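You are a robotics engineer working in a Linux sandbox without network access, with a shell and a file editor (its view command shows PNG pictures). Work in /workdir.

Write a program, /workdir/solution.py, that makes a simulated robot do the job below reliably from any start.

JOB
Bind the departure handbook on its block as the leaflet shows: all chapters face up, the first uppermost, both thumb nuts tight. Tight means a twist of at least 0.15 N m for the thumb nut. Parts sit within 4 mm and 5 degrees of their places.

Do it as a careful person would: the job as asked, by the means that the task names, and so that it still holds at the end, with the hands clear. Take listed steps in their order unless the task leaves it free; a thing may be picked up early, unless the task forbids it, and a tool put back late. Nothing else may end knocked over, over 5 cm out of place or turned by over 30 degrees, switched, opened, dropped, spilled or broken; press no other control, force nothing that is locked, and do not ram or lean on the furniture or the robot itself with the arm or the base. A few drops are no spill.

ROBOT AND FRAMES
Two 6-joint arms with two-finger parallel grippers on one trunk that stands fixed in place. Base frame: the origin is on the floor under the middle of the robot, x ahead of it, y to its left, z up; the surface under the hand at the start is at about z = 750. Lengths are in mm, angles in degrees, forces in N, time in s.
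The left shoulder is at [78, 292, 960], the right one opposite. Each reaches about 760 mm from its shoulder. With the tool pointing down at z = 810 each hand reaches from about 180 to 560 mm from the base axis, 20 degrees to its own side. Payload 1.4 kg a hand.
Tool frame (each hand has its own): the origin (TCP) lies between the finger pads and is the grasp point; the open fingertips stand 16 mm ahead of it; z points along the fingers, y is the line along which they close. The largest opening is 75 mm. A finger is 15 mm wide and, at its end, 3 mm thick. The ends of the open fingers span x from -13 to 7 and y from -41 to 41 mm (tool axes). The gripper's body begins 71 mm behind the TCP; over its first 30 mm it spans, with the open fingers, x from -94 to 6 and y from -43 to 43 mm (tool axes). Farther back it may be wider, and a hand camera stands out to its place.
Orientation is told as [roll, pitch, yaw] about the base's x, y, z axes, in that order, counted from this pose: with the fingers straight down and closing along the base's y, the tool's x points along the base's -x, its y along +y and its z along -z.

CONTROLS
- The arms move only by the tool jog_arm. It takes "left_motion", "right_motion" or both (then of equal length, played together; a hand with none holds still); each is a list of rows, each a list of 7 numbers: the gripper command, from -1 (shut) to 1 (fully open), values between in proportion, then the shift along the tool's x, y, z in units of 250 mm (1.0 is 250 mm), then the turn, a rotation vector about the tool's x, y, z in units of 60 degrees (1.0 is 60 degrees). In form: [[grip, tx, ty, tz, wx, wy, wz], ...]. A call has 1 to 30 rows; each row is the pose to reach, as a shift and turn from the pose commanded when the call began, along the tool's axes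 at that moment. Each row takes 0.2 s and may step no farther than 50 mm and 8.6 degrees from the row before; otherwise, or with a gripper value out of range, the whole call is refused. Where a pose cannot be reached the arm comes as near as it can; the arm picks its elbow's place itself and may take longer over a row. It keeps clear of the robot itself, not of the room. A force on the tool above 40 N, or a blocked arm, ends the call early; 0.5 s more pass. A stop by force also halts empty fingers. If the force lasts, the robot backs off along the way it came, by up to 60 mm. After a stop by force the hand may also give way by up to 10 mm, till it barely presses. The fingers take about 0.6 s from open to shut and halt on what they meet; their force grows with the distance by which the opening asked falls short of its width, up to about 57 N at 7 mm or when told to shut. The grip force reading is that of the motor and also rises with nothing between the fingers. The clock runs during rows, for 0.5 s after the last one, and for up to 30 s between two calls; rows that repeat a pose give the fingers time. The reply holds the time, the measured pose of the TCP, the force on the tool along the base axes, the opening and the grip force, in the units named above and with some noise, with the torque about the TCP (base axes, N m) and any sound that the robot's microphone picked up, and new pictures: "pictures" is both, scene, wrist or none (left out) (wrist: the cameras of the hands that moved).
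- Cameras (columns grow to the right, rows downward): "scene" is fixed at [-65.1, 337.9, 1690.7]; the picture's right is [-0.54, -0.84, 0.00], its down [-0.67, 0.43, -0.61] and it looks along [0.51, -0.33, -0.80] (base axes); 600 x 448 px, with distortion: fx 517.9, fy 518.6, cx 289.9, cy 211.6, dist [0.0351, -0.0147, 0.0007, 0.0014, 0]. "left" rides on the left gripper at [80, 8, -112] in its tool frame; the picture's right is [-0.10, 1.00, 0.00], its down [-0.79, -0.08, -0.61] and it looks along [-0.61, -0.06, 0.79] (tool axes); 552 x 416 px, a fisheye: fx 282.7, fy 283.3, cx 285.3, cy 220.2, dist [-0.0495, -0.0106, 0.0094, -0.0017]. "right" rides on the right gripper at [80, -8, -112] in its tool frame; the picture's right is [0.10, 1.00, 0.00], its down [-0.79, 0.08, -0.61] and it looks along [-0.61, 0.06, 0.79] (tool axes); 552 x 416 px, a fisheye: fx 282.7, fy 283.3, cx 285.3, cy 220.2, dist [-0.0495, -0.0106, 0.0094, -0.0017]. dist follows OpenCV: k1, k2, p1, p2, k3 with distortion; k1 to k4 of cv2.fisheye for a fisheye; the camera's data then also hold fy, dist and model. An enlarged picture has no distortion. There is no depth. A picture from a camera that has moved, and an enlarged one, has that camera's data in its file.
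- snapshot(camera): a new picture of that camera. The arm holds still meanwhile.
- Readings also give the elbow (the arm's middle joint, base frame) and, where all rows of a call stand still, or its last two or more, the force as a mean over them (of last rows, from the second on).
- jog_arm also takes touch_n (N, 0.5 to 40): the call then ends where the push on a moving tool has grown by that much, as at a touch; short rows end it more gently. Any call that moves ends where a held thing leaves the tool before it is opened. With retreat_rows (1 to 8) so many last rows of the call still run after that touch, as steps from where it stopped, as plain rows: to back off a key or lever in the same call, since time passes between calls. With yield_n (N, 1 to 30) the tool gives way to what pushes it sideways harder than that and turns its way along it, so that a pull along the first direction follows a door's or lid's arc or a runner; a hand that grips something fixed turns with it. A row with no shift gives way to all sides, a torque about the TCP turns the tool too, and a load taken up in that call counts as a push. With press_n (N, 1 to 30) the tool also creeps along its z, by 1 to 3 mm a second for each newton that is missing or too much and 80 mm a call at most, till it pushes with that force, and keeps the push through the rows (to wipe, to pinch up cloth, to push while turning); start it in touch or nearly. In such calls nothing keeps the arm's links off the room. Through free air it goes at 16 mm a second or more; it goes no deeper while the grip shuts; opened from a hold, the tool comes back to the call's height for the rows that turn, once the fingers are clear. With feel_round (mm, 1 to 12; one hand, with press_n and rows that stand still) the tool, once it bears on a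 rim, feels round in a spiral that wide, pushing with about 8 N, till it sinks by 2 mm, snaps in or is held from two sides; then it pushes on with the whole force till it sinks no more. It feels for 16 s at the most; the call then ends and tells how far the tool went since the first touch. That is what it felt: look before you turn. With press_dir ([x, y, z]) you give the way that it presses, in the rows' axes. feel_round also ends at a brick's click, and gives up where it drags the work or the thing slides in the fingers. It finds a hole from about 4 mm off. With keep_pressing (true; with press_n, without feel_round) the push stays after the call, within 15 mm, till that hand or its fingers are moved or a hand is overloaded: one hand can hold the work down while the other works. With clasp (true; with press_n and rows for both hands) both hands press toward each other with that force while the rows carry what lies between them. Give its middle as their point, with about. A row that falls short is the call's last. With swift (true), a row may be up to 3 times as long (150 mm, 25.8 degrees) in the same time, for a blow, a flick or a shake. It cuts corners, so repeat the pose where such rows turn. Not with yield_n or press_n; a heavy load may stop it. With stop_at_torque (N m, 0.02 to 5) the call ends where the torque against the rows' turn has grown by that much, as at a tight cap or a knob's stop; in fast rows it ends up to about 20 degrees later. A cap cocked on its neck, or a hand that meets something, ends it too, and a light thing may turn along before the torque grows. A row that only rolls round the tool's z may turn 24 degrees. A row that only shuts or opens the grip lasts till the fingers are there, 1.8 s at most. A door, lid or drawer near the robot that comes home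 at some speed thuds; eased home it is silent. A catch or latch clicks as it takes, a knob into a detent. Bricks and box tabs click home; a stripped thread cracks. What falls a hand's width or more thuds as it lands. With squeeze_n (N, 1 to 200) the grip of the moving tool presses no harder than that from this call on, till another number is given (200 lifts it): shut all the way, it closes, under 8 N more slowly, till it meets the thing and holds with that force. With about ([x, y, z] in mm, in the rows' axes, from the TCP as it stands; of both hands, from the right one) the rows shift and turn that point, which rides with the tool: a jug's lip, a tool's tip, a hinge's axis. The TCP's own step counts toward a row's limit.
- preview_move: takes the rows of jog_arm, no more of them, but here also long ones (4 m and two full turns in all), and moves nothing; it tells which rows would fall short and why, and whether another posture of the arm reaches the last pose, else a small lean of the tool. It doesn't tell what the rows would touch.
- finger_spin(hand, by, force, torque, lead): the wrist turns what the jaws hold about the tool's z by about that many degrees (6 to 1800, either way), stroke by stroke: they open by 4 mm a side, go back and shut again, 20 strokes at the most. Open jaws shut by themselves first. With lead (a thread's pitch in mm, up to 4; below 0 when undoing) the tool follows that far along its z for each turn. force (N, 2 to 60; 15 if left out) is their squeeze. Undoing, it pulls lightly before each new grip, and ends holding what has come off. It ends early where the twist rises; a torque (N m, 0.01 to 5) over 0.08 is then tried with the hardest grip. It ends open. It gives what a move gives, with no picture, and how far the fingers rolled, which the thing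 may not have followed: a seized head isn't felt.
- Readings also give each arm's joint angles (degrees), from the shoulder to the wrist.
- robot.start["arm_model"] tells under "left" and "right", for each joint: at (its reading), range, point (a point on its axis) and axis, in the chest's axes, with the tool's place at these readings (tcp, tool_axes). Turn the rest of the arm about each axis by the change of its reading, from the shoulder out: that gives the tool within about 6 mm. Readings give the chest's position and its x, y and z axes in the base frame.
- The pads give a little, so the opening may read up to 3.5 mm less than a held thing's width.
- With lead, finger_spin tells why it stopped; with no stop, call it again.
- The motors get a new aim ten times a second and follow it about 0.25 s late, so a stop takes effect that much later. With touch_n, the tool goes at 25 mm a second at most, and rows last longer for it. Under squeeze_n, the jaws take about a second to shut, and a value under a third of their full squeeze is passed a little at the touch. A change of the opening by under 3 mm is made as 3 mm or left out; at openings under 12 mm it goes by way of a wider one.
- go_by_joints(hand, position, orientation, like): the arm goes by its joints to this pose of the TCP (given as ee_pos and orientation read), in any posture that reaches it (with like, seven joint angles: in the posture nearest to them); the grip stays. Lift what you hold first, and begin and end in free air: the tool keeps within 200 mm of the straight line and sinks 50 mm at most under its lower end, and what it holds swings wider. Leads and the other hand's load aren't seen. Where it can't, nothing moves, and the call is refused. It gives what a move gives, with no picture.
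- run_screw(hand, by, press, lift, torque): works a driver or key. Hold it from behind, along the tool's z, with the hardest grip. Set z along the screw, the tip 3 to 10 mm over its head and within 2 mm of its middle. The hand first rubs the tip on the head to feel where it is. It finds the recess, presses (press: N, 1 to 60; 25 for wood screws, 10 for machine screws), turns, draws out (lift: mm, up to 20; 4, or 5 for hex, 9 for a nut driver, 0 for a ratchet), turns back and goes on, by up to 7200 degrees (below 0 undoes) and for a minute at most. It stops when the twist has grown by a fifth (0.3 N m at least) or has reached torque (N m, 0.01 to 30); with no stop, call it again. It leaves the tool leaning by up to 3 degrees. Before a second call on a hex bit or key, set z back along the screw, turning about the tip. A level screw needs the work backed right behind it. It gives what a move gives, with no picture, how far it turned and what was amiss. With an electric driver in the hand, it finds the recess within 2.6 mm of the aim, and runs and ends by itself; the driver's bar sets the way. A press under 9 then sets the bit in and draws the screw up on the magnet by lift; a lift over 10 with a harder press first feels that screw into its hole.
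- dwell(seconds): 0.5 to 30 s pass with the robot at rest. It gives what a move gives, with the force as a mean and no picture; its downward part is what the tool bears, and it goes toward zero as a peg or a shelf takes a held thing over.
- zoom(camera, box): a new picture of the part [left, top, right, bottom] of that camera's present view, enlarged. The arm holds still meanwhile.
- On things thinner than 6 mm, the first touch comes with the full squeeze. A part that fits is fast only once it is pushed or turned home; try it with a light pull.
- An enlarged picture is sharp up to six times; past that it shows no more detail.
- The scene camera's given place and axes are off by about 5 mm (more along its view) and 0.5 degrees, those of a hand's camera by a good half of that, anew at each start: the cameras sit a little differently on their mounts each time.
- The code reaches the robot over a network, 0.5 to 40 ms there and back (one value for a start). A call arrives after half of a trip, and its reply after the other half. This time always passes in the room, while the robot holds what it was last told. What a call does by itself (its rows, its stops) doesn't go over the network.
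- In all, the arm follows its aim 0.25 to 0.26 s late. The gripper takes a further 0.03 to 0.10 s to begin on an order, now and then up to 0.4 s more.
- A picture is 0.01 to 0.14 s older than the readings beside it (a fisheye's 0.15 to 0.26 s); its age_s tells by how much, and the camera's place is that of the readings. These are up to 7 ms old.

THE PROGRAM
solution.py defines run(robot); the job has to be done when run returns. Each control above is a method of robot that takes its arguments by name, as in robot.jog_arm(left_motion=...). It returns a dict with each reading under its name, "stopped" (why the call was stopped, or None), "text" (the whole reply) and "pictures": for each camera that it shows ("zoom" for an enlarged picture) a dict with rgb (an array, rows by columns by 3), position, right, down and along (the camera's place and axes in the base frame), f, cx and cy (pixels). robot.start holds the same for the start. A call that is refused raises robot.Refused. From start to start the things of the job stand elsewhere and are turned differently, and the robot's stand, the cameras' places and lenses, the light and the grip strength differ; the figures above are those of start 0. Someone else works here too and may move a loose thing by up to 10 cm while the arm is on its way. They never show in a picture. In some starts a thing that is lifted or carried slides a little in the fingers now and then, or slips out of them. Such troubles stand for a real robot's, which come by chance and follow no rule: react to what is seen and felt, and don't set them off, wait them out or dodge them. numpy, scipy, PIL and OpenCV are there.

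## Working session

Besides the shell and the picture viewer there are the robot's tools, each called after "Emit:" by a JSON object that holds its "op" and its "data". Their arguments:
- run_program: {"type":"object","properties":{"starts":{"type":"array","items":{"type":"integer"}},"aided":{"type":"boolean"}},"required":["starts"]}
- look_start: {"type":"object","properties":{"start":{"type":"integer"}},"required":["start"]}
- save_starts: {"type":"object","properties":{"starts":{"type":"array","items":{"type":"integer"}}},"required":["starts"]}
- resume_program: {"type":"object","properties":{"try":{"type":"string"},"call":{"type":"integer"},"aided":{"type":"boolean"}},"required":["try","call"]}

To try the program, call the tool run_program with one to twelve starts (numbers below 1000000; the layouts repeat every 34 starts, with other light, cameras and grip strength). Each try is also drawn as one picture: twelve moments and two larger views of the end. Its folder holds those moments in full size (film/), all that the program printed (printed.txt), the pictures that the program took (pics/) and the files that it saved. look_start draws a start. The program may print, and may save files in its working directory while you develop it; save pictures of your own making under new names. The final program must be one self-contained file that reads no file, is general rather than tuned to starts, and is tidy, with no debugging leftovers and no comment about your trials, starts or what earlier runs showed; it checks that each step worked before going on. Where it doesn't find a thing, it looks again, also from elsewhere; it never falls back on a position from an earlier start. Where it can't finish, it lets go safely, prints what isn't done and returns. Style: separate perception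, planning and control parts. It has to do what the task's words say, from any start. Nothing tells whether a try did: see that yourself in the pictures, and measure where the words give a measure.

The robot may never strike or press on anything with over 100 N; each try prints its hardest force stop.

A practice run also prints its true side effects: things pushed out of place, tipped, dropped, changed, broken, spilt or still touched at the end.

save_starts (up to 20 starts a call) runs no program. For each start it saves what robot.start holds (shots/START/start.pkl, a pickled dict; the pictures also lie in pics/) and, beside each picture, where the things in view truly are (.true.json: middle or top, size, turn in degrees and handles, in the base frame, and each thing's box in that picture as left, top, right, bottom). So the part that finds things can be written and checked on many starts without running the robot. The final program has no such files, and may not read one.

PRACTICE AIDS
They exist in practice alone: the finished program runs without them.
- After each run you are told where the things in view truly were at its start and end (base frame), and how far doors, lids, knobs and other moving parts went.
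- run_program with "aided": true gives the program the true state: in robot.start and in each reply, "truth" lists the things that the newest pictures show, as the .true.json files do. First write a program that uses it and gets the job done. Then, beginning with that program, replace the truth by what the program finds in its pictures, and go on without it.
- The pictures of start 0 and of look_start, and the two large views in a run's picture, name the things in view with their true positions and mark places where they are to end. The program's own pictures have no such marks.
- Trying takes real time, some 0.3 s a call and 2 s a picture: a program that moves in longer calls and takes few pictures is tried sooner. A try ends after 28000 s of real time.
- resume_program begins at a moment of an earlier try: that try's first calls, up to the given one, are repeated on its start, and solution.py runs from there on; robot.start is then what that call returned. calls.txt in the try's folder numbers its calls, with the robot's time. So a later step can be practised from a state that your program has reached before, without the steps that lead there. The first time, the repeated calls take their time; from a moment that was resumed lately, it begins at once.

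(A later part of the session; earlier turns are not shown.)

```bash
cd /workdir && cat src/38_clamp.py
```

```text
class Clamper:
    """Puts on the clamping strip and the thumb nuts, with one hand and by that hand's camera."""

    # Where to look for loose parts, from the book's middle, and where to aim, from a post.
    LOOKOUTS = [(-50, 200), (40, 230), (-150, 200), (-50, 340), (-130, 40), (40, 60), (-90, -140)]
    AIMS = np.array([[0, 0, 0], [0, 0, 0], [-1.2, 0, 0], [1.2, 0, 0], [0, 1.2, 0], [0, -1.2, 0],
                     [1.7, 1.7, 0], [-1.7, -1.7, 0], [1.7, -1.7, 0], [-1.7, 1.7, 0]])
    SEATED, TIGHT = 0.12, 0.22    # N m; the second leaves a margin over the 0.15 asked for
    LIGHT_GRIP = 22.0             # N

    def __init__(self, eye):
        self.eye, self.arm = eye, eye.arm
        self.cover = self.board = self.overview = self.strip_grasp = None
        self.book_in_cover = place_of(FRONT).inv
        self.begun, self.tight = set(), set()
        self.frictions = [0.09]    # N m that the wrist reads when it turns freely

    @property
    def book(self):
        return self.cover @ self.book_in_cover

    def travel(self, goal):
        pace = dict(step=16, swing=4) if self.arm.holding else dict(step=35, swing=7)
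        self.arm.move(*plan_travel(self.arm, goal), **pace)

    def see_cover(self, held=None):
        """Measures where the book is. A held part's box, in the tool's frame, hides some of it."""
        boxes = [(self.book @ STRIP_SEAT, -STRIP_HALF, STRIP_HALF)]
        if held:
            boxes.append((self.arm.pose @ held[0], *held[1:]))
        cover, support = find_front(self.eye.look().behind(boxes), self.cover)
        note(S=cover) #DBG
        dbg(TAG[0], "cover", ps(cover), support) #DBG
        if support < 0.55:
            raise Trouble("the front cover is not seen")
        self.cover = cover

    def arrive(self, goal, held=None):
        """Goes to a pose over the book and takes the tool's true tilt from the cover."""
        over_book = self.book.inv @ goal.p
        self.travel(goal)
        tag("arrive") #DBG
        self.see_cover(held)
        self.cover = self.arm.level(self.cover)
        if np.linalg.norm(self.book @ over_book - goal.p) > 7:
            self.travel(Pose(self.book @ over_book, goal.R))
        self.see_cover(held)

    def search(self, find, name):
        """Looks over the table from one place after another, till find(view) gives a pose."""
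        self.arm.opening = NUT_OPENING
        for x, y in self.LOOKOUTS:
            self.travel(self.arm.pose_at(plan_view(self.eye, self.book @ (x, y, -55), 300 * Z, TOOL_DOWN)))
            tag("round") #DBG
            view = self.overview = self.eye.look()
            board, support = find_board(view.behind(book_boxes(self.book)), self.book @ (0, 230, 0))
            dbg("board", ps(board), support) #DBG
            if support > 0.55:
                self.board = board
            found = find(view)
            if found:
                return found
        raise Trouble(f"no {name} is found")

    def grip(self, tool, widths, name, squeeze=200):
        arm = self.arm
        arm.move(leaning(arm, tool), step=8)
        arm.trim(tool, NUT_IN_HAND, (1.5, 1.5, 1.5, 0.9, 0.9, 2), 6)
        arm.set_opening(0, squeeze_n=squeeze)
        if arm.width > widths[1] - 2:
            dbg("STILL WIDE", arm.width, arm.reply[arm.hand + "_gripper_force"]) #DBG
            arm.set_opening(0)
        dbg("shut", arm.width, ps(tool.inv @ arm.pose)) #DBG
        if not widths[0] < arm.width < widths[1]:
            self.let_go()
            raise Trouble(f"the fingers missed the {name}")

    def let_go(self, opening=NUT_OPENING):
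        self.arm.set_opening(opening)
        self.arm.move(leaning(self.arm, self.arm.pose.shifted(35 * Z)), step=10)

    def lower_onto(self, seat, measure, box, holes, press):
        """Lowers a held part onto the posts, pressing with some newtons.

        measure() gives the pose of its lower face in the hand, and seat is that face's pose on the
        tips, in the book's frame. Its box and holes are given in that face's frame.
        """
        arm = self.arm
        for aim in self.AIMS @ seat.R.T:
            held = measure()
            rate = arm.jacobian(held.p)[:3, SHOULDER]
            slope, shoulder = rate / rate[2], np.eye(6)[SHOULDER]
            for attempt in range(8):
                tag("align") #DBG
                goal = (self.book @ seat).shifted(aim + 3.5 * slope) @ held.inv
                if np.linalg.norm(goal.p - arm.pose.p) > 7:
                    arm.move(leaning(arm, goal.shifted(2 * slope)), step=8)
                else:
                    arm.trim(goal, held.p, (0.4, 0.4, 1.6, 1.2, 1.2, 0.5 if len(holes) > 1 else 4), 2)
                self.see_cover((held, *box))
                off = arm.pose @ held @ holes - self.book @ seat @ holes
                miss = np.linalg.norm(off - off[:, 2:] * slope - aim, axis=1).max()
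                dbg("  off", off.ravel(), "miss", miss) #DBG
                if 0.8 < off[:, 2].min() < 8 and miss < 0.7 + 0.05 * attempt:
                    break
            dip = -(off[:, 2].mean() + 9) / rate[2] + arm.lead_for(arm.q, -press * Z, held.p)[SHOULDER]
            arm.follow(np.linspace(arm.q, arm.q + dip * shoulder, 8)[1:], learn=False)
            tag("down") #DBG
            self.see_cover((held, *box))
            height = (arm.pose @ held.p - self.book @ seat.p)[2]
            dbg("DOWN", aim, arm.pose @ held.p - self.book @ seat.p, arm.force) #DBG
            if height < -3.5:
                return
            arm.nudge((4 - height) / rate[2] * shoulder)
        raise Trouble("it does not go onto the post")

    def recover(self):
        if not self.arm.holding:
            self.arm.set_opening(NUT_OPENING)
        self.travel(self.arm.pose.shifted(max(1.0, TRAVEL_LEVEL - self.arm.pose.p[2]) * Z))

    def finish(self):
        """Parks the hand; a part that it still holds is laid on the front cover first."""
        if self.arm.holding:
            self.travel(pointing_down(self.cover @ (0, 0, 21), 0))
            self.let_go()
        self.arm.opening = Arm.WIDEST
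        self.arm.move(plan_rise(self.arm), plan_rest(self.arm), step=35, swing=7)

    # ---- the clamping strip ----

    def find_loose_strip(self, view):
        if self.board:
            strip, support = find_strip_on_rails(view, self.board)
            dbg("strip", ps(strip), support) #DBG
            if support > 0.6:
                return strip
        return None

    def take_strip(self):
        strip = self.search(self.find_loose_strip, "clamping strip")
        grasp = self.strip_grasp = plan_strip_grasp(self.arm, strip)
        self.travel((strip @ grasp).shifted(35 * Z))
        tag("strip") #DBG
        strip, support = find_strip(self.eye.look(), strip)
        note(S=strip) #DBG
        dbg("strip", ps(strip), support) #DBG
        if support < 0.6:
            raise Trouble("the clamping strip is not where it was seen")
        self.arm.move((strip @ grasp).shifted(18 * Z), step=10)
        self.grip(strip @ grasp, (14, 20), "clamping strip")

    def see_held_strip(self):
        """The pose of the held strip's lower face in the tool's frame."""
        arm = self.arm
        strip, _ = find_strip(self.eye.last, arm.pose @ self.strip_grasp.inv)
        view = self.eye.close_up(strip @ (HOLES * X), 24)
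        strip, support = fit_edges(view, strip_model, strip, (16, 10, 6, 3), (3, 2, 3, 0.5, 1.5, 2))
        note(S=strip) #DBG
        dbg("held", ps(arm.pose.inv @ strip @ self.strip_grasp), support) #DBG
        if support < 0.6:
            raise Trouble("the clamping strip is not seen in the hand")
        return arm.pose.inv @ strip @ Pose(-STRIP_HALF * Z)

    def put_on_strip(self):
        if not self.arm.holding:
            self.take_strip()
        box = np.array([-STRIP_HALF - 1, STRIP_HALF + 1])
        held, seat = (self.strip_grasp.inv, *box), Pose(TIPS.mean(0))
        self.arrive((self.book @ seat @ self.strip_grasp).shifted((0, 62, 16)), held)
        book, score = find_posts(self.eye.close_up(self.book @ TIPS, 24), self.book, by_span=False)
        note(book=book) #DBG
        dbg("posts", ps(self.cover.inv @ book), score, turn_of(self.arm.slant)) #DBG
        if score < 0.55:
            raise Trouble("the posts are not seen")
        self.book_in_cover = self.cover.inv @ book
        self.arm.move((self.book @ seat @ self.strip_grasp).shifted(12 * Z), step=12)
        self.see_cover(held)
        self.lower_onto(seat, self.see_held_strip, box + STRIP_HALF * Z, HOLES * X, 0.5)
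        self.let_go(34)

    def strip_lies_in_place(self):
        self.arrive(self.book @ STRIP_SEAT @ Pose(55 * Z, turn(0, -8, 0) @ TOOL_DOWN))
        strip, support = find_strip(self.eye.last, self.book @ STRIP_SEAT)
        note(S=strip) #DBG
        dbg("strip lies", ps((self.book @ STRIP_SEAT).inv @ strip), support) #DBG
        return support > 0.5 and strip.sits_at(self.book @ STRIP_SEAT)

    # ---- the thumb nuts ----

    def find_loose_nut(self, view):
        """A nut on the table or the board or, seen from right over the book, on its cover."""
        table = Pose([*(view.pose.p[:2] + (50, 0)), TABLE + 11])
        planes = [(book_boxes(self.book), table, (170, 200), 0.55)]
        if np.hypot(*(view.pose.p - self.cover.p)[:2]) < 150:
            planes.append((book_boxes(self.book)[-1:], self.cover @ Pose(11 * Z), (105, 74), 0.75))
        for boxes, plane, extent, enough in planes:
            for spot in spot_nuts(view.behind(boxes), plane, extent):
                nut, support = find_nut(self.eye.close_up(spot.p, 40), spot, 4.0)
                note(S=nut) #DBG
                dbg("nut", nut.p, tilt_of(nut), support) #DBG
                if support > enough:
                    return nut
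        return None

    def take_nut(self, nut):
        """Picks up a nut. Returns its pose in the hand."""
        arm, eye = self.arm, self.eye
        arm.opening = NUT_OPENING
        yaw = plan_nut_heading(arm, nut, book_boxes(self.book) + (board_boxes(self.board) if self.board else []))
        self.travel(around_nut(arm, nut, yaw).shifted(30 * Z))
        tag("nut") #DBG
        fits = [find_nut(eye.close_up(spot.p, 70), spot, 3.0) for spot in spot_nuts(eye.look(), Pose(nut.p), (20, 20))[:1]]
        if not fits or fits[0][1] < 0.4:
            raise Trouble("the thumb nut is not where it was seen")
        nut = fits[0][0]
        tool = around_nut(arm, nut, yaw)
        note(S=nut) #DBG
        dbg("nut", nut.p, tilt_of(nut), fits[0][1], "yaw", yaw, "lean", tilt_of(tool)) #DBG
        arm.move(leaning(arm, tool.shifted(18 * Z)), step=10)
        self.grip(tool, NUT_WIDTHS, "thumb nut")
        return arm.pose.inv @ nut

    def see_held_nut(self):
        """The pose of the held nut's lower face in the tool's frame."""
        arm = self.arm
        guess = Pose(arm.pose @ NUT_IN_HAND)
        nut, support = find_nut(self.eye.close_up(guess.p, 56), guess, 3.0)
        held = arm.pose.inv @ nut
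        note(S=nut) #DBG
        dbg("held", held.p, tilt_of(held), support) #DBG
        if support < 0.4 or tilt_of(held) > 7 or np.linalg.norm(held.p - NUT_IN_HAND) > 5:
            self.set_nut_down(held if support > 0.4 else Pose(NUT_IN_HAND, turn(0, 30, 0)))
            raise Trouble("the thumb nut does not sit square in the fingers")
        return Pose(held @ (-NUT_HEIGHT / 2 * Z), TOOL_DOWN)

    def set_nut_down(self, held):
        """Lets the held nut settle flat on a free spot of the board. Returns its pose there."""
        spots = self.board @ patch((-70, 24), (70, 24), 10) if self.board else self.cover @ [1.5 * Z]
        taken = [self.overview.share(spot + patch((-30, -30), (30, 30), 3, 10), "brass") for spot in spots]
        spot = spots[np.argmin(1000 * np.array(taken) + 0.02 * np.abs(spots[:, 0] - 400))]
        tool = plan_set_down(self.arm, spot, held)
        tag("setdown") #DBG
        self.travel(tool.shifted(20 * Z))
        self.arm.move(leaning(self.arm, tool), step=6)
        self.let_go()
        return Pose(spot + NUT_HEIGHT / 2 * Z)

    def fetch_nut(self):
        """Takes a nut; one that leans, or that the hand reaches only leaning, is taken twice."""
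        nut = self.search(self.find_loose_nut, "loose thumb nut")
        for _ in range(3):
            held = self.take_nut(nut)
            if tilt_of(held) < 10 and tilt_of(self.arm.pose) < 2:
                return
            nut = self.set_nut_down(held)
        raise Trouble("the thumb nut does not come to sit square in the fingers")

    def over_post(self, post, height):
        """The tool's pose at the start of a stroke, with the held nut's middle over a tip."""
        tip = self.book @ TIPS[post]
        return pointing_down(tip + height * Z, wrist_range(self.arm, tip)[1] - 4) @ Pose(-NUT_IN_HAND)

    def nut_height(self, post):
        """How far the nut on a post stands above its seat, or None where there is none."""
        self.arrive(self.over_post(post, 32))
        seat = self.book @ Pose(HOLES[post] + NUT_SEAT * Z)
        view = self.eye.close_up(seat.p, 60)
        nut, support = best_of(fit_edges(view, nut_model, seat @ Pose(z * Z), (24, 14, 8, 5), (0.7, 0.7, 4, 2, 2, 1))
                               for z in (0, 5, 10))
        note(S=nut) #DBG
        dbg("seated", ps(seat.inv @ nut), support) #DBG
        return (seat.inv @ nut).p[2] if support > 0.5 else None

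    def set_nut_on(self, post):
        box, hover = ((-13, -13, -1), (13, 13, NUT_HEIGHT + 1)), self.over_post(post, 23)
        self.arrive(hover, (Pose(NUT_IN_HAND + NUT_HEIGHT / 2 * Z, TOOL_DOWN), *box))
        seat = Pose(TIPS[post], turn(0, 0, heading(hover) - self.book.yaw))
        self.lower_onto(seat, self.see_held_nut, box, np.zeros((1, 3)), 4.0)

    def put_on_nut(self, post):
        if post in self.begun and not self.arm.holding and self.nut_height(post) is not None:
            self.grip_on(post, self.LIGHT_GRIP)
        else:
            if not self.arm.holding:
                self.fetch_nut()
            self.begun.add(post)
            self.set_nut_on(post)
        try:
            self.screw_down(post)
        finally:
            if self.arm.holding:
                self.let_go()
        self.tight.add(post)

    def grip_on(self, post, squeeze):
        self.grip(self.over_post(post, -2.5), NUT_WIDTHS, "thumb nut", squeeze)

    def screw_down(self, post):
        """Runs the gripped nut down stroke by stroke, and tightens it once it resists."""
        arm, turned = self.arm, 0.0
        arm.play([arm.aim], squeeze_n=self.LIGHT_GRIP)
        while turned < 11 * 360:
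            stroke = plan_stroke(arm, self.book @ TIPS[post] + 8 * Z, 2 if turned < 180 else 10)
            try:
                arm.swing(stroke[1:], learn=False, stop_at_torque=self.SEATED)
                resists = False
            except Resisted:
                resists = True
            turned += max(stroke[0][5] - arm.q[5], 45)
            dbg("stroke", round(turned), resists, arm.width, arm.pose.p - self.book @ TIPS[post], tilt_of(arm.pose), arm.moment, round(time.time() - T0), [(t["centre"], t["yaw"], t["tilt"]) for t in truth(arm.reply, "nut") if t["centre"][2] > 800]) #DBG
            if turned > QUICK: return #DBG
            arm.set_opening(NUT_OPENING)
            arm.swing(plan_back_stroke(arm, stroke))
            self.frictions.append(-arm.moment[2])
            tag("stroke") #DBG
            self.see_cover()
            if resists and self.tighten(post):
                return
            self.grip_on(post, self.LIGHT_GRIP)
        raise Trouble("the thumb nut does not get tight")

    def tighten(self, post):
        """Twists a seated nut on bit by bit with the hardest grip. Returns whether it got tight."""
        arm, twists = self.arm, [0.0]
        self.grip_on(post, 200)
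        try:
            for q in plan_stroke(arm, arm.pose @ (NUT_IN_HAND * X), 10)[1:7]:
                arm.move(q, learn=False)
                arm.wait()
                twists.append(arm.moment[2] - np.mean(self.frictions))
                dbg("tighten", twists[-1], np.mean(self.frictions), arm.q[5], arm.width, (arm.aim - arm.aim_for(arm.q)).round(1), [(t["centre"], t["yaw"]) for t in truth(arm.reply, "nut") if t["centre"][2] > 800]) #DBG
                if twists[-1] > self.TIGHT + 0.05 or min(twists[-2:]) > self.TIGHT:
                    return True
                if twists[-1] < self.SEATED / 3:
                    break
            return False
        finally:
            self.let_go()

    def retighten(self):
        """Tightening one nut presses the stack together and may ease the other."""
        if QUICK < 2000: return #DBG
        for post in range(len(TIPS)):
            self.arrive(self.over_post(post, 32))
            if not self.tighten(post):
                self.put_on_nut(post)

    def nut_sits_tight(self, post):
        height = self.nut_height(post) if post in self.tight else None
        if QUICK < 2000: return height is not None #DBG
        return height is not None and height < 3
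```

```bash
cd /workdir && cat src/12_things.py src/20_planning.py
```

```text
# ======================================================================================
# Perception: the things of the job
# ======================================================================================

TABLE = 750.0

# The sheets in the leaflet's order, from the bottom up: thickness, place of the tab along the
# fore-edge, and slot in the sorter. A sheet's frame lies in its middle: x runs up the page,
# y to the spine and z out of its face.
Sheet = collections.namedtuple("Sheet", "name colour thickness tab slot")
SHEETS = [
    Sheet("daily life chapter", "pink", 4.0, -87, 5),
    Sheet("enrolment chapter", "purple", 4.0, -58, 1),
    Sheet("insurance chapter", "teal", 4.0, -29, 7),
    Sheet("bank chapter", "green", 4.0, 0, 3),
    Sheet("housing chapter", "yellow", 4.0, 29, 0),
    Sheet("flight chapter", "orange", 4.0, 58, 6),
    Sheet("visa chapter", "red", 4.0, 87, 2),
    Sheet("front cover", "navy", 3.0, None, 4),
]
FRONT = SHEETS[-1]
STACK = sum(sheet.thickness for sheet in SHEETS)
HALF_LENGTH, HALF_WIDTH = 105.0, 74.0
HOLES = np.array([[-40.0, 62.0, 0.0], [40.0, 62.0, 0.0]])
HOLE_RADIUS = 3.5
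SHEET_WEIGHT = 1.1
PAGE_CORNER = (29.0, 51.0)    # where the white page meets the coloured header and spine band

# The book's frame lies in the middle of the back cover's upper face, with a sheet's axes.
BOOK_LEVEL = 813.0
POST_HEIGHT, POST_RADIUS = 46.0, 2.5
TIPS = HOLES + POST_HEIGHT * Z

# The sorter's frame lies in the middle of the standing sheets' upper edges, with x along them.
SORTER_LEVEL, WALL_HEIGHT = 904.0, 51.0


def slot_pose(sheet, foot=(0, 0, 0), lean=0.0):
    """How a sheet stands in the sorter's frame: in its slot, or with its foot shifted, and leaning."""
    slot = np.array([0, 105 - 30 * sheet.slot, -2 * HALF_WIDTH])
    return Pose(slot + foot, turn(lean, 0, 0)) @ Pose(HALF_WIDTH * Z, turn(-90, 0, 0))


def waiting(sheet):
    """This sheet and those after it, each with its pose in its slot."""
    return {other: slot_pose(other) for other in SHEETS[SHEETS.index(sheet):]}


def place_of(sheet):
    """Where a sheet belongs, in the book's frame."""
    below = sum(other.thickness for other in SHEETS[:SHEETS.index(sheet)])
    return Pose((below + sheet.thickness / 2) * Z)


def sheet_boxes(sheet):
    half = np.array([HALF_LENGTH, HALF_WIDTH, sheet.thickness / 2])
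    boxes = [np.array([-half, half])]
    if sheet.tab is not None:
        boxes.append(np.array([[sheet.tab - 13, -85, -1.5], [sheet.tab + 13, -HALF_WIDTH, 1.5]]))
    return boxes


def sorter_boxes(stances):
    """The sorter's walls, its base and the sheets in it, as (frame, low, high)."""
    sheets = [(pose, low + 0.3, high - 0.3) for sheet, pose in stances.items()
              for low, high in sheet_boxes(sheet)]
    return sheets + [(Pose(), (-82, -125, -160), (82, 125, WALL_HEIGHT - 2 * HALF_WIDTH)),
                     (Pose(), (-115, -125, -160), (115, 125, -146))]


def outline_model(sheet, eye):
    edges = Edges()
    for low, high in sheet_boxes(sheet):
        edges.outline(low, high, eye, sheet.colour)
    return edges


def sorter_model(stances):
    """The outlines of the sheets that stand in the sorter."""
    solids = [Solid(frame @ box_corners(*box)) for frame, *box in sorter_boxes(stances)]

    def model(eye):
        edges = Edges()
        edges.solids = solids
        for sheet, pose in stances.items():
            edges.include(outline_model(sheet, pose.inv @ eye), pose)
        return edges

    return model


def find_sorter(view, stances, near, extent=(260, 300)):
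    pattern = []
    for sheet, pose in stances.items():
        edge = patch((-100, 0), (100, 0)) + Y * pose.p[1]
        beside = np.vstack([edge + 9 * Y, edge - 9 * Y, edge[:8] - 38 * X, edge[-8:] + 38 * X])
        pattern += [(edge, sheet.colour, 1.0), (beside, sheet.colour, -0.7)]
    frame = Pose([*near[:2], SORTER_LEVEL])
    places = search_plane(view, pattern, frame, extent, range(-36, 37, 3), count=3)
    model = sorter_model(stances)
    return best_of(fit_edges(view, model, guess, (24, 16, 10, 6, 3), (20, 15, 12, 3, 3, 4))
                   for guess, _ in places)


def find_stance(view, sheet, sorter):
    """How a sheet stands in its slot or, after a fall, leans on the slot's walls or beside them."""
    def fit(guess, spread):
        return fit_edges(view, partial(outline_model, sheet), sorter @ guess, (24, 16, 10, 6, 3), spread)

    others = {other: pose for other, pose in waiting(sheet).items() if other is not sheet}
    view = view.behind((sorter @ frame, *box) for frame, *box in sorter_boxes(others))
    seen, support = fit(slot_pose(sheet), (2, 1, 2, 1.5, 1, 0.3))
    if support < 0.7:
        guesses = [slot_pose(sheet, WALL_HEIGHT * Z, lean) for lean in range(-54, 55, 12)]
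        guesses += [slot_pose(sheet, y * Y, lean) for y in (-15, 15) for lean in (-8, 8)]
        fallen = best_of(fit(guess, (10, 4, 6, 6, 4, 2)) for guess in guesses)
        if fallen[1] > max(0.55, support + 0.15):
            seen, support = fallen
    return sorter.inv @ seen, support


def cover_model(eye):
    """The back cover with the dark gap around it."""
    edges, corner = Edges(), np.array([HALF_LENGTH + 0.7, HALF_WIDTH + 0.7, 0.01])
    edges.outline(-corner, corner, eye, "navy")
    return edges


def find_book(view, tops, near, extent=(260, 300)):
    """The book on its block, by one of the sheets that may lie on top; None is the back cover."""
    findings = []
    for top in tops:
        model, place = (face_model(top), place_of(top)) if top else (cover_model, Pose())
        frame = Pose([*near[:2], BOOK_LEVEL]) @ place
        guess, _ = search_plane(view, face_pattern(top or FRONT), frame, extent, range(-40, 41, 5))[0]
        seen, support = fit_edges(view, model, guess, (24, 14, 8, 4, 3), (15, 15, 12, 3, 3, 4))
        findings.append((seen @ place.inv, support))
    return best_of(findings)


def face_pattern(sheet):
    around = patch((-119, -88), (119, 88), 3)
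    x, y = around[:, 0], around[:, 1]
    inside = (np.abs(x) < HALF_LENGTH) & (np.abs(y) < HALF_WIDTH)
    if sheet.tab is None:
        return [(around[inside], sheet.colour, 1.0), (around[~inside], sheet.colour, -0.7)]
    header, band = x > PAGE_CORNER[0], y > PAGE_CORNER[1]
    parts = [(inside & header, 1.0), (inside & band, 0.7), (inside & ~header & ~band, -0.7),
             (~inside, -1.0)]
    return [(around[part], sheet.colour, weight) for part, weight in parts]


def face_model(sheet):
    """The edges of a sheet that lies face up: outline, page and holes."""
    half, colour = sheet.thickness / 2, sheet.colour

    def model(eye):
        edges = Edges()
        edges.outline(*sheet_boxes(sheet)[0], eye, colour, 4.0)
        if sheet.tab is not None:
            edges.keep((edges.rows[:, 0, :2] > np.add(PAGE_CORNER, 1.5)).any(1))
            corner = (*PAGE_CORNER, half)
            edges.line(corner, (-HALF_LENGTH, PAGE_CORNER[1], half), Y, colour)
            edges.line(corner, (PAGE_CORNER[0], -HALF_WIDTH, half), X, colour)
        for hole in HOLES:
            near = np.degrees(np.arctan2(*(eye - hole)[1::-1]))
            edges.arc(hole + half * Z, HOLE_RADIUS, near + np.arange(-80, 81, 20), 1, colour)
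        return edges

    return model


def find_face(view, sheet, guess, extent=(30, 30), levels=(-18, -9, 0, 9, 18)):
    """A sheet that lies or is held face up, near a guessed pose."""
    model, spread = face_model(sheet), (10, 10, 10, 4, 4, 3)
    found = fit_edges(view, model, guess, (12, 7, 4, 3), spread)
    if found[1] > 0.8:
        return found
    pattern = face_pattern(sheet)
    guess, _ = best_of(search_plane(view, pattern, guess.shifted(level * Z), extent, range(-12, 13, 3))[0]
                       for level in levels)
    return best_of([found, fit_edges(view, model, guess, (18, 12, 7, 4, 3), spread)])


def find_tip(view, frame, tip, extent=4.0):
    """Where the tip of a post is that is expected near a point of a level frame."""
    shifts = patch((-extent, -extent), (extent, extent), 0.15)
    away = unit((tip - frame.inv @ view.pose.p) * (1, 1, 0))
    normals = np.array([turn(0, 0, a) @ away for a in [*range(-90, 91, 10)] + [-90, 90] * 7])
    axis = tip - np.outer(np.r_[[1] * 19, np.repeat(np.arange(2.0, 9), 2)], Z)
    inside, outside = (view.at(view.project(frame @ (shifts[:, None] + axis + radius * normals))
                               .reshape(len(shifts), -1, 2))
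                       for radius in (POST_RADIUS - 0.3, POST_RADIUS + 0.45))
    change = np.linalg.norm(inside - outside, axis=2)
    greyer = tone(outside)[1] - tone(inside)[1]
    score = (change / (change + 25) + greyer).mean(1)
    return tip + shifts[score.argmax()], score.max()


def find_posts(view, book, by_span=True):
    """The book's pose as the two tips seen close up bear it out; their span may give the distance."""
    tips, scores = zip(*(find_tip(view, book, tip) for tip in TIPS))
    span, middle = tips[1] - tips[0], np.mean(tips, 0)
    farther = np.ptp(TIPS[:, 0]) / np.linalg.norm(span) - 1
    if by_span:
        middle += farther * (middle - book.inv @ view.pose.p)
    seen = Pose(middle, turn_onto(X, span)) @ Pose(-TIPS.mean(0))
    return book @ seen, min(scores) * (abs(farther) < 0.035)


# The outline of a finger as its camera sees it, from its inner face (tool axes).
FINGER = np.array([[-41.7, 1.7, -25], [-7.1, 0, 14.3], [5.9, 0, 14.3], [5.9, 2.7, 14.3],
                   [5.8, 7.5, -12.3], [5.6, 19.2, -40]])


def find_fingers(view, tool, width):
    edges = Edges()
    for side in (-1, 1):
        corners = (FINGER + Y * width / 2) * [1, side, 1]
        for a, b, inward in zip(corners, corners[1:], [side * Y, side * Y, -Z, -side * Y, -side * Y]):
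            edges.line(a, b, inward, "black", 2.0 if inward[1] else 0.8)
    return fit_edges(view, lambda eye: edges, tool, (16, 10, 6, 4), (3, 3, 3, 0.3, 0.3, 0.3))


def white_balance(view):
    """The gains that make the table's top grey."""
    points = patch((220, -500), (620, 560), 10, TABLE)
    rgb = view.at(view.project(points[view.sees(points)]))
    plain = rgb[(np.ptp(rgb, axis=1) < 0.3 * rgb.max(1)) & (rgb.mean(1) > 80)]
    return plain.mean() / np.median(plain, axis=0) if len(plain) > 50 else np.ones(3)


class Camera:
    """A hand's camera, with its colour cast and its true place on the gripper."""

    def __init__(self, robot, arm):
        self.robot, self.arm = robot, arm
        self.mount, self.balance, self.calibrated = Pose(), np.ones(3), False
        self.picture = robot.start["pictures"][arm.hand]
        self.place = arm.pose.inv @ self._view(self.picture).pose
        self.last = self._view(self.picture)

    def _view(self, picture):
        correction = self.arm.pose @ self.mount @ self.arm.reading.inv
        return View(picture, correction, self.balance, self.arm.solids())

    def look(self):
        self.picture = self.robot.snapshot(camera=self.arm.hand)["pictures"][self.arm.hand]
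        self.last = self._view(self.picture)
        keep(self.last) #DBG
        return self.last

    def close_up(self, points, margin=12):
        """An enlarged picture around points of the last view."""
        pixels = self.last.project(points)
        size = np.array(self.last.rgb.shape[1::-1])
        low = np.clip(pixels.min(0) - margin, 0, size - 2 * margin)
        high = np.clip(pixels.max(0) + margin, 2 * margin, size)
        reply = self.robot.zoom(camera=self.arm.hand, box=[int(v) for v in (*low, *high)])
        keep(self._view(reply["pictures"]["zoom"])) #DBG
        return self._view(reply["pictures"]["zoom"])

    def calibrate(self):
        """Takes the colour cast from the table and the mount's error from the open fingers."""
        self.balance = self.balance * white_balance(self.look())
        view = self._view(self.picture)
        view.solids = []
        seen, support = find_fingers(view, self.arm.pose, self.arm.width)
        if support > 0.6:
            self.mount, self.calibrated = seen.inv @ self.arm.pose @ self.mount, True
        dbg("calibrate", self.arm.hand, self.balance, ps(self.mount), support) #DBG
        self.last = self._view(self.picture)
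        return self.last


# ======================================================================================
# Planning
# ======================================================================================

SIDEWAYS = np.array([40, 50, 100, -60, 70, 85.0])    # the right arm's posture with a level sheet


def first_within_reach(arm, poses, near=None, room=3.0):
    """The joint angles for the first pose that the arm reaches with room to spare."""
    for pose in poses:
        q, miss = arm.solve(pose, near)
        if miss < 1 and arm.chain.room(q) > room:
            return q
    raise Trouble(f"the {arm.hand} arm does not reach far enough")


def plan_view(camera, target, offset, R):
    """A camera's place relative to a target, leaning back toward the robot as far as it must."""
    poses = (Pose(target, turn(0, -lean, 0)) @ Pose(offset, R) @ Pose(-camera.place.p)
             for lean in (0, 5, 10, 15, -5, 20, -10, 25, 30, -15, 35, 40))
    return first_within_reach(camera.arm, poses, camera.arm.chain.home)


def plan_slot_view(camera, sorter, sheet, aside):
    """Where the right camera looks along a standing sheet."""
    return plan_view(camera, sorter @ (slot_pose(sheet).p * Y), sorter.R @ (-185, aside, 150),
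                     sorter.R @ turn(0, -24, 0) @ TOOL_DOWN)


def plan_rise(arm, level=990.0):
    """The pose straight above the tool's, as near to a level as the arm reaches."""
    for rise in np.arange(level - arm.pose.p[2], 0, -15):
        if arm.solve(arm.pose.shifted(rise * Z))[1] < 0.1:
            return arm.pose.shifted(rise * Z)
    return arm.pose


def plan_rest(arm):
    """High up in front of its shoulder, clear of the work and of the other arm."""
    outward = 25 * np.sign(arm.chain.points[0][1])
    return np.array([outward, 5, 90, 80, 90, outward])


def plan_station(camera, book):
    """Where the left camera watches the posts, with the whole sheet above the fingers in view."""
    return plan_view(camera, book @ (0, 62, POST_HEIGHT), book.R @ (0, 48, 216),
                     book.R @ turn(-33, 0, 0) @ turn(0, 0, 90) @ TOOL_DOWN)


def sheet_over_posts(book, sheet, height):
    """A held sheet whose holes' lower rims are at a height over the tips of the posts.

    It goes on spine first, which keeps the wrist and the lower finger high.
    """
    pitch = np.interp(height, (-15, 0), (12, 8))
    return (book @ Pose([0, 62, POST_HEIGHT + height], turn(-pitch, 0, 0))
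            @ Pose([0, -62, sheet.thickness / 2]))


def release_height(sheet):
    return place_of(sheet).p[2] + 5 - POST_HEIGHT


def way_out(tool, book):
    """Draws the fingers straight back from a threaded sheet; the wrist swings up past the sorter."""
    stages = (((-12, -6, -2), 10, 6), ((-14, -28, 2), 21, 12), ((-14, -48, 14), 30, 15))
    return [Pose(tool.p + book.R @ shift, turn(-pitch, 0, 0) @ turn(0, 0, -yaw) @ tool.R)
            for shift, pitch, yaw in stages]


def forearm_clearance(arm, q, sorter, standing):
    """The gap between the forearm and the sheets that stand in the sorter."""
    if not standing:
        return 999.0
    _, points, axes = arm.chain.links(q)
    wrist = points[4] + axes[4] * ((points[5] - points[4]) @ axes[4])
    centres = sorter.inv @ np.vstack([np.linspace(points[2], points[3], 5), wrist])
    high = np.array([HALF_LENGTH, max(slot_pose(sheet).p[1] for sheet in standing) + 3, 6])
    gaps = np.linalg.norm(centres - np.clip(centres, (-HALF_LENGTH, -108, -150), high), axis=1)
    return float((gaps - (58, 42, 36, 40, 47, 40)).min())


def plan_sheet_grasp(arm, sheet, book, sorter):
    """The tool's pose on a sheet's fore-edge, slanted so that the forearm passes the sorter."""
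    book, standing = Pose(book.p), list(waiting(sheet))[1:]
    highest, lowest = (sheet_over_posts(book, sheet, height) for height in (0, release_height(sheet)))
    options = []
    for slant, along in itertools.product(range(30, 56, 5), (10, 0, -10)):
        grasp = Pose([along, -62, 0], turn(0, 0, -slant) @ turn(90, 0, 0) @ TOOL_DOWN)
        tools = [highest @ grasp, lowest @ grasp, *way_out(lowest @ grasp, book)]
        joints, misses = zip(*(arm.chain.solve(tool, SIDEWAYS) for tool in tools))
        room = min(arm.chain.room(q) for q in joints) - max(misses)
        gap = min(forearm_clearance(arm, q, sorter, standing) for q in joints)
        score = min(gap, 35) + 8 * min(room, 3.5) - 0.25 * abs(along) - 0.3 * abs(slant - 40)
        options.append((grasp, score))
    return best_of(options)[0]
```

```bash
cd /workdir && cat src/34_stack.py; cat dev/dbg.py; cat dev/sum.sh; cat dev/quick.py; cat dev/drop2.py; cat dev/ed.py
```

```text
class Guide:
    """Steers a held thing by the other hand's camera, to which the readings are tied by a bias."""

    def __init__(self, arm):
        self.arm, self.grasp = arm, Pose()
        self.shift, self.rotation = np.zeros(3), np.zeros(3)

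    def tool_for(self, thing):
        tool = thing @ self.grasp
        return Pose(tool.p + self.shift, self.arm.slant @ turn(*self.rotation) @ tool.R)

    def expected(self):
        reading = self.arm.reading
        return Pose(reading.p - self.shift, turn(*-self.rotation) @ reading.R) @ self.grasp.inv

    def saw(self, thing):
        """Learns from where the thing is seen; a big surprise means that it slid in the fingers."""
        surprise = thing.inv @ self.expected()
        if np.hypot(*surprise.p[:2]) > 25 or abs(surprise.yaw) > 8:
            self.grasp = Pose(surprise.p * (1, 1, 0), turn(0, 0, surprise.yaw)) @ self.grasp
        self.shift, self.rotation = (thing @ self.grasp).way_to(self.arm.reading)


def locate(eye, lookouts, find, name):
    """Looks for a thing that stands level, from one place after another."""
    eye.arm.opening = Arm.WIDEST
    for target, height, pitch in lookouts:
        eye.arm.move(plan_view(eye, target, height * Z, turn(0, -pitch, 0) @ TOOL_DOWN))
        tag("locate") #DBG
        pose, support = find(eye.look() if eye.calibrated else eye.calibrate())
        dbg(name, ps(pose), support) #DBG
        if support > 0.55:
            return eye.arm.level(pose)
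    raise Trouble(f"the {name} is not found")


class Stacker:
    """Threads the sheets onto the posts: the right hand carries, the left hand's camera guides."""

    BOOK_LOOKOUTS = [((x, y, 800), 300, 5) for x, y in ((300, 270), (330, 120), (380, 340), (240, 190))]
    SORTER_LOOKOUTS = [((x, y, 900), 220, 10) for x, y in ((270, -250), (300, -130), (300, -400))]
    AIMS = np.array([[0.2, -0.4, 0], [0.2, -1.1, 0], [0.9, -0.3, 0], [-0.5, -0.3, 0], [0.2, 0.4, 0]])

    def __init__(self, watcher, eye):
        self.watcher, self.eye, self.arm = watcher, eye, eye.arm
        self.guide = Guide(self.arm)
        self.book = self.sorter = None
        self.tops = [None]    # the sheets that may lie uppermost on the book

    def survey(self):
        for arm in (self.watcher.arm, self.arm):
            if arm.pose.p[2] < 990:
                arm.move(Pose([*arm.pose.p[:2], 1000], turn(0, -10, 0) @ TOOL_DOWN))
        self.find_sorter(SHEETS[0])
        self.watch_book()

    def find_sorter(self, sheet):
        self.sorter = locate(self.eye, self.SORTER_LOOKOUTS,
                             lambda view: find_sorter(view, waiting(sheet), (460, -250)), "sorter")

    def watch_book(self):
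        """Finds the book and brings the left hand's camera over its posts."""
        eye, arm = self.watcher, self.watcher.arm
        book = locate(eye, self.BOOK_LOOKOUTS, lambda view: find_book(view, self.tops, (460, 170)), "book")
        arm.move(plan_station(eye, book))
        arm.relax()
        tag("station") #DBG
        book, support = find_book(eye.look(), self.tops, book.p, (40, 40))
        dbg("book", ps(book), support) #DBG
        if support < 0.5:
            raise Trouble("the book is not where it was seen")
        self.book = arm.level(book)

    def sees_posts(self):
        if not self.book:
            return False
        tag("posts") #DBG
        book, score = find_posts(self.watcher.close_up(self.book @ TIPS, 16), self.book)
        note(book=book) #DBG
        dbg("posts", ps(self.book.inv @ book), score) #DBG
        if score > 0.55:
            self.book = book
        return score > 0.55

    def see_standing(self, sheet):
        """Measures the sorter anew. Returns how the waiting sheets stand in it."""
        stances = waiting(sheet)
        for aside in (-8, -70, 50):
            self.arm.move(plan_slot_view(self.eye, self.sorter, sheet, aside), step=35, swing=7)
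            tag("rlook") #DBG
            view = self.eye.look()
            sorter, support = fit_edges(view, sorter_model(stances), self.sorter, (16, 10, 6, 3),
                                        (8, 8, 5, 1, 1.5, 2))
            sorter = sorter if support > 0.5 else self.sorter
            stance, own_support = find_stance(view, sheet, sorter)
            note(S=sorter, k=SHEETS.index(sheet), stance=stance) #DBG
            dbg("sorter", ps(sorter), support, ps(slot_pose(sheet).inv @ stance), own_support) #DBG
            if own_support > 0.45:
                self.sorter = self.arm.level(sorter)
                return {**stances, sheet: stance}
        self.sorter = None
        raise Trouble(f"the {sheet.name} is not seen in the sorter")

    def take_sheet(self, sheet):
        arm = self.arm
        if not self.sorter:
            self.find_sorter(sheet)
        grasp = self.guide.grasp = plan_sheet_grasp(arm, sheet, self.book, self.sorter)
        arm.opening = 20
        stances = self.see_standing(sheet)
        above = self.sorter @ stances[sheet] @ grasp.shifted(-52 * Y)
        arm.move(above)
        arm.settle(above, tries=2)
        tag("rpre") #DBG
        sorter, support = fit_edges(self.eye.look(), sorter_model(stances), self.sorter,
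                                    (16, 10, 6, 3), (3, 4, 3, 0.5, 0.7, 1))
        note(S=sorter, k=SHEETS.index(sheet), stance=stances[sheet]) #DBG
        dbg("rpre", ps(self.sorter.inv @ sorter), support) #DBG
        if support < 0.3:
            raise Trouble(f"the {sheet.name} is not where it was seen")
        hold = sorter @ stances[sheet] @ grasp
        arm.move(hold, step=12)
        arm.trim(hold, np.zeros(3), (3, 1.5, 3, 1, 1.5, 1), 3)
        arm.set_opening(0)
        dbg("shut", arm.width, arm.force) #DBG
        if not 1.5 < arm.width < 5:
            arm.set_opening(20)
            raise Trouble(f"the fingers missed the {sheet.name}")
        arm.load = (SHEET_WEIGHT, grasp.inv.p)
        arm.move((sorter @ slot_pose(sheet) @ grasp).shifted(180 * Z), step=16)

    def see_held(self, sheet):
        """The middle between the held sheet's holes, on its lower face, relative to the tips."""
        seen, support = find_face(self.watcher.look(), sheet, self.guide.expected())
        note(S=seen, k=SHEETS.index(sheet), book=self.book, q=self.arm.q, grasp=self.guide.grasp) #DBG
        if support < 0.6:
            raise Trouble(f"the {sheet.name} is not seen in the hand")
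        self.guide.saw(seen)
        holes = (self.book.inv @ seen @ Pose([0, 62, -sheet.thickness / 2])).shifted(-TIPS.mean(0))
        dbg(TAG[0], self.arm.reply["time_s"], ps(holes), support, "bias", self.guide.shift.round(1), self.guide.rotation.round(1)) #DBG
        return holes

    def tool_over_posts(self, sheet, height, shift=(0, 0, 0)):
        return self.guide.tool_for(sheet_over_posts(self.book, sheet, height).shifted(shift))

    def carry_to_posts(self, sheet):
        stages = ((150, -130), (85, -45), (38, -24))
        self.arm.move(*(self.tool_over_posts(sheet, height, y * Y) for height, y in stages), step=15, swing=4)
        tag("hover") #DBG
        self.see_held(sheet)
        if not self.sees_posts():
            raise Trouble("the posts are not where they were seen")

    def thread(self, sheet):
        """Aligns the holes over the tips and dips the sheet by the wrist, till it sinks onto them."""
        arm, point = self.arm, self.guide.grasp.inv @ HOLES.mean(0)
        rate = arm.jacobian(point)[:3, WRIST]
        slope, wrist = rate / rate[2] * (1, 1, 0), np.eye(6)[WRIST] / rate[2]
        aims = itertools.cycle(self.AIMS)
        aim = next(aims)
        arm.move(self.tool_over_posts(sheet, 18), self.tool_over_posts(sheet, 6, aim + 7.5 * slope), step=6, swing=2)
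        for attempt in range(24):
            tag("align") #DBG
            holes = self.see_held(sheet)
            landing = holes @ (HOLES * X) - HOLES * X - (holes.p[2] + 1.5) * slope - aim
            miss = np.linalg.norm(landing[:, :2], axis=1).max()
            dbg('   miss', landing[:, :2].ravel().round(1)) #DBG
            goal = self.tool_over_posts(sheet, 5, aim + 6.5 * slope)
            if miss > 10:
                arm.move(goal.shifted(3 * Z), step=5, swing=2)
            elif not 1.5 < holes.p[2] < 10 or miss > 1.0 + 0.03 * attempt:
                arm.trim(goal, point, (0.45, 0.45, 2, 2, 1.2, 0.5), 1)
            else:
                arm.follow(np.linspace(arm.q, arm.q - (holes.p[2] + 13) * wrist, 8)[1:], learn=False)
                tag("down") #DBG
                holes = self.see_held(sheet)
                if holes.p[2] < -3:
                    return holes.p[2]
                arm.nudge((5 - holes.p[2]) * wrist)
                aim = next(aims)
        raise Trouble(f"the {sheet.name} does not go onto the posts")

    def release(self):
        arm = self.arm
        arm.set_opening(16)
        arm.move(*way_out(arm.pose, self.book), step=8, swing=3)
        arm.move(plan_rise(arm), step=35)

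    def put_on(self, sheet):
        if not self.arm.holding:
            self.take_sheet(sheet)
        self.tops = [self.tops[0], sheet]
        self.carry_to_posts(sheet)
        height = min(release_height(sheet), self.thread(sheet) - 1)
        self.arm.move(self.tool_over_posts(sheet, height), step=4, learn=False)
        self.release()

    def lies_in_place(self, sheet):
        tag("check") #DBG
        view = self.watcher.look()
        if self.sees_posts():
            place = self.book @ place_of(sheet)
            seen, support = fit_edges(view, face_model(sheet), place, (8, 5, 3, 3), (4, 4, 1.5, 0.5, 0.5, 2))
            dbg("lies", ps(place.inv @ seen), support) #DBG
            if support > 0.55 and seen.sits_at(place):
                self.tops = [sheet]
        return self.tops == [sheet]

    def recover(self):
        """Lifts the right hand clear and makes sure of the book's place."""
        if not self.arm.holding:
            self.arm.set_opening(20)
        self.arm.move(plan_rise(self.arm), step=12)
        self.watcher.look()
        if self.book and not self.sees_posts():
            self.watch_book()

    def finish(self):
        """Parks the right hand; a sheet that it still holds is laid on the book first."""
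        if self.arm.holding:
            self.arm.move(self.tool_over_posts(FRONT, 30, -20 * Y), self.tool_over_posts(FRONT, -8, -20 * Y), step=8)
            self.release()
        self.arm.opening = Arm.WIDEST
        self.arm.move(plan_rise(self.arm), plan_rest(self.arm), step=35, swing=7)


import pickle, time
np.set_printoptions(precision=2, suppress=True, linewidth=220)
_LOG = open('log.txt', 'w')
def dbg(*a, level=1):
    print(' '.join(' '.join(str(round(float(x), 2)) if isinstance(x, (float, np.floating)) else str(x) for x in a).split()).replace('[ ', '['), file=_LOG, flush=True)
def odd_lines(r):
    for l in r['text'].split('\n'):
        if not l.startswith(('time_s', 'left_', 'right_', 'chest', 'left joints allow', 'right joints allow')): dbg('  REPLY', r.get('time_s'), l)
def ps(P): return f"{P.p.round(1)} {turn_of(P.R).round(1)}"
def truth(r, name): return [t for t in r.get('truth', []) if name in t['name']]
KEPT = []
TAG = ['']
def keep(v): KEPT.append(dict(tag=TAG[0], rgb=np.clip(v.rgb + .5, 0, 255).astype(np.uint8), p=v.pose.p, R=v.pose.R, focal=v.focal, centre=v.centre, model=v.model, dist=v.dist, solids=[s.faces for s in v.solids], notes={}))
def note(**k): KEPT[-1]['notes'].update({a: (b.p, b.R) if isinstance(b, Pose) else b for a, b in k.items()})
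PLAYS = []
def dump(): pickle.dump(KEPT, open('views.pkl', 'wb')); pickle.dump(PLAYS, open('plays.pkl', 'wb'))
def tag(t): TAG[0] = t
QUICK = 1e9
T0 = time.time()
def HOOK(robot, stacker, clamper, steps): return steps
_run = run
def run(robot):
    try: PRE(robot); _run(robot)
    finally: dump()
def PRE(robot): pass
#!/bin/bash
# sum.sh run-prefix : short digest of each try's log
for d in /workdir/runs/$1*; do echo "## $(basename $d)  real $(grep ===== $d/log.txt | tail -1 | awk '{print $NF}')s  aligns $(grep -c '^align [0-9]' $d/log.txt) dips $(grep -c '^down [0-9]' $d/log.txt) DOWN $(grep -c ^DOWN $d/log.txt) strokes $(grep -c '^stroke [0-9]' $d/log.txt)"
python3 - $d/log.txt <<'PY'
import sys,re
m={}
for l in open(sys.argv[1]):
    w=l.split()
    k='cover' if len(w)>1 and w[1]=='cover' else w[0]
    if ']' not in w[-1] and k in('sorter','book','posts','lies','cover','strip','held','seated','calibrate'):m[k]=min(m.get(k,9),float(w[-1]))
    if 'bias' in w:m['face']=min(m.get('face',9),float(w[w.index('bias')-1]))
    if k=='nut' and 'yaw' in w:m['nut']=min(m.get('nut',9),float(w[w.index('yaw')-1]))
print(' min support',' '.join(f'{k} {v}' for k,v in m.items()))
print(' twists',' '.join(l.split()[1] if l.startswith('tighten') else '|' for l in open(sys.argv[1]) if l.startswith('tighten') or 'thumb nut' in l and '=====' in l))
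PY
grep -E "REPLY|TROUBLE" $d/log.txt | grep -v "torque grew" | cut -c1-130 | uniq | head -8; done
QUICK=100
# lets the strip and the nuts fall during the lift
import random
def HOOK(robot, S, C, steps):
    arm=C.arm;rnd=random.Random(int(robot.start['left_ee_pos'][0]*10))
    S.watch_book();C.cover=S.book@place_of(FRONT)
    def fall(name):
        h=rnd.uniform(40,110)
        arm.move(leaning(arm,arm.pose.shifted(h*Z)),step=16);arm.set_opening(arm.width+5);arm.wait(1)
        arm.set_opening(60);r=robot.snapshot(camera='left')
        dbg('DROPPED',name,round(h),[(t['centre'],t['yaw'],t['tilt']) for t in truth(r,name)])
    for k in range(8):
        try:
            if k<4:C.take_strip();fall('strip')
            else:C.fetch_nut();fall('nut')
        except Trouble as t:
            dbg('TROUBLE',t);C.recover()
    return []
def sub(p, a, b, n=1):
    s=open(p).read(); assert a in s, (p, a); open(p,'w').write(s.replace(a,b,n))
def between(p, a, b, new):
    s=open(p).read(); i=s.index(a); j=s.index(b,i) if b else len(s); open(p,'w').write(s[:i]+new+s[j:])
```

```bash
cd /workdir && cat dev/lib.py; cat dev/t20.py; ls shots | tr '\n' ' '; ls shots/21 shots/21/pics; cat dev/resume.py; cat dev/e16.py; ls dev
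```

```text
import glob,json,pickle,time,sys
for _f in sorted(glob.glob('/workdir/src/*.py')): exec(compile(open(_f).read(),_f,'exec'))
np.set_printoptions(precision=2,suppress=True,linewidth=220)
def dbg(*a,level=1): print(*a)
def ps(P): return f"{P.p.round(1)} {turn_of(P.R).round(1)}"
def loadpic(f):
    d=json.load(open(f[:-4]+'.json'));d['rgb']=cv2.imread(f)[:,:,::-1].copy()
    if 'dist' in d:d['dist']=np.array(d['dist'])
    return d
def overlay(view,items,sc=1.5,crop=None):
    im=cv2.resize(np.clip(view.rgb[:,:,::-1],0,255).astype(np.uint8),None,fx=sc,fy=sc,interpolation=cv2.INTER_CUBIC)
    for model,pose in items:
        pts,found,nr,st=match_edges(view,model(pose.inv@view.pose.p),pose,3)
        if not len(pts):continue
        px=view.project(pose@pts)
        for a,b,s in zip(px,found,st):
            ok=s>0.15 and np.linalg.norm(a-b)<1.5
            cv2.circle(im,tuple((((a+.5)*sc-.5)*16).astype(int).tolist()),14,(0,255,0) if ok else (255,0,255),-1,cv2.LINE_AA,4)
    if crop is not None:
        c=((view.project(crop[0])[0]+.5)*sc).astype(np.float32);im=cv2.getRectSubPix(im,crop[1],(float(c[0]),float(c[1])))
    return im
def sheet(ims,cols,f='out/a.png'):
    H=max(i.shape[0] for i in ims);W=max(i.shape[1] for i in ims);o=[]
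    for i in ims:
        c=np.zeros((H,W,3),np.uint8);c[:i.shape[0],:i.shape[1]]=i;o.append(c)
    while len(o)%cols:o.append(np.zeros_like(o[0]))
    cv2.imwrite(f,np.vstack([np.hstack(o[r:r+cols]) for r in range(0,len(o),cols)]))
def hs(rgb):
    r,g,b=np.moveaxis(np.log(rgb+6.0),-1,0);u,v=(r-g)/2**.5,(r+g-2*b)/6**.5
    return np.degrees(np.arctan2(v,u))%360,np.hypot(u,v),(r+g+b)/3
def keep(v): pass
def note(**k): pass
def views(run):
    out=[]
    for d in pickle.load(open(glob.glob(f'/workdir/runs/{run}/views.pkl')[0],'rb')):
        v=View.__new__(View);v.rgb=d['rgb'].astype(np.float32);v.pose=Pose(d['p'],d['R']);v.focal=d['focal'];v.centre=d['centre'];v.model=d['model'];v.dist=d['dist'];v.tag=d['tag'];v.solids=[]
        for f in d['solids']:
            s=Solid.__new__(Solid);s.faces=f;v.solids.append(s)
        v.n={a:Pose(*b) if isinstance(b,tuple) and len(b)==2 and np.shape(b[1])==(3,3) else b for a,b in d['notes'].items()};out.append(v)
    return out
exec(open('/workdir/dev/lib.py').read())
ims=[]
for r,ks in (('032_start12',(1,2)),('032_start13',(0,1)),('032_start17',(1,2,3)),('032_start55',(1,))):
    V=views(r);I=[i for i,v in enumerate(V) if v.tag=='nut' and 'S' in v.n]
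    for k in ks:
        v=V[I[k]];w=V[I[k]-1]
        ims.append(np.hstack([overlay(w,[],1,(v.n['S'].p,(300,300))),cv2.resize(overlay(v,[(nut_model,v.n['S'])],1),(300,300),interpolation=cv2.INTER_AREA)]))
sheet(ims,2)
0 1 10 11 12 13 14 15 16 17 18 19 2 20 21 22 23 24 25 26 27 28 29 3 30 31 32 33 4 5 6 7 8 9 shots/21:
pics
start.pkl

shots/21/pics:
000_left.json
000_left.png
000_left.true.json
000_right.json
000_right.png
000_right.true.json
000_scene.json
000_scene.png
000_scene.true.json
# define N (start), and HOOK; makes robot.start complete in a resume
def PRE(robot):
    s=pickle.load(open(f'/workdir/shots/{N}/start.pkl','rb'))
    st=dict(s);st.update(robot.dwell(seconds=0.5));st['pictures']={}
    for h in ('left','right'):
        p=dict(s['pictures'][h]);T=tool_pose(st,h)@tool_pose(s,h).inv
        p['position']=T@p['position']
        for k in ('right','down','along'):p[k]=T.R@p[k]
        st['pictures'][h]=p
    robot.start=st
def HOOK(robot, S, C, steps):
    arm=C.arm
    for j3 in (60,40,30,24):
        q=np.array([10,62,j3,66,93,100],float)
        q[1]-=0.5*(j3-24)
        arm.move(q,learn=False);dbg('---',j3)
        for d in (0,-1,-2,-3,-2,-1,0,1,2,3,0):
            arm.play([q+d*np.eye(6)[2]]*3)
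            dbg(d,'mine',(arm.q-q)[1:4].round(1),'told',(np.array(arm.reply['left_joint angles'])[Chain.JOINTS]-q)[1:4].round(1),[l for l in arm.reply['text'].split('\n') if 'allow' in l][:1] if d==3 else '')
    return []
base.py
cam.py
dbg.py
drop.py
drop2.py
e1.py
e10.py
e11.py
e12.py
e13.py
e14.py
e15.py
e16.py
e2.py
e3.py
e4.py
e5.py
e6.py
e7.py
e8.py
e9.py
ed.py
kin.py
layouts.py
lib.py
mont.py
plot.py
quick.py
reach.py
resume.py
show.py
sum.sh
t1.py
t10.py
t11.py
t12.py
t13.py
t14.py
t15.py
t16.py
t17.py
t18.py
t19.py
t2.py
t20.py
t21.py
t3.py
t4.py
t5.py
t6.py
t7.py
t8.py
t9.py
tile.py
```

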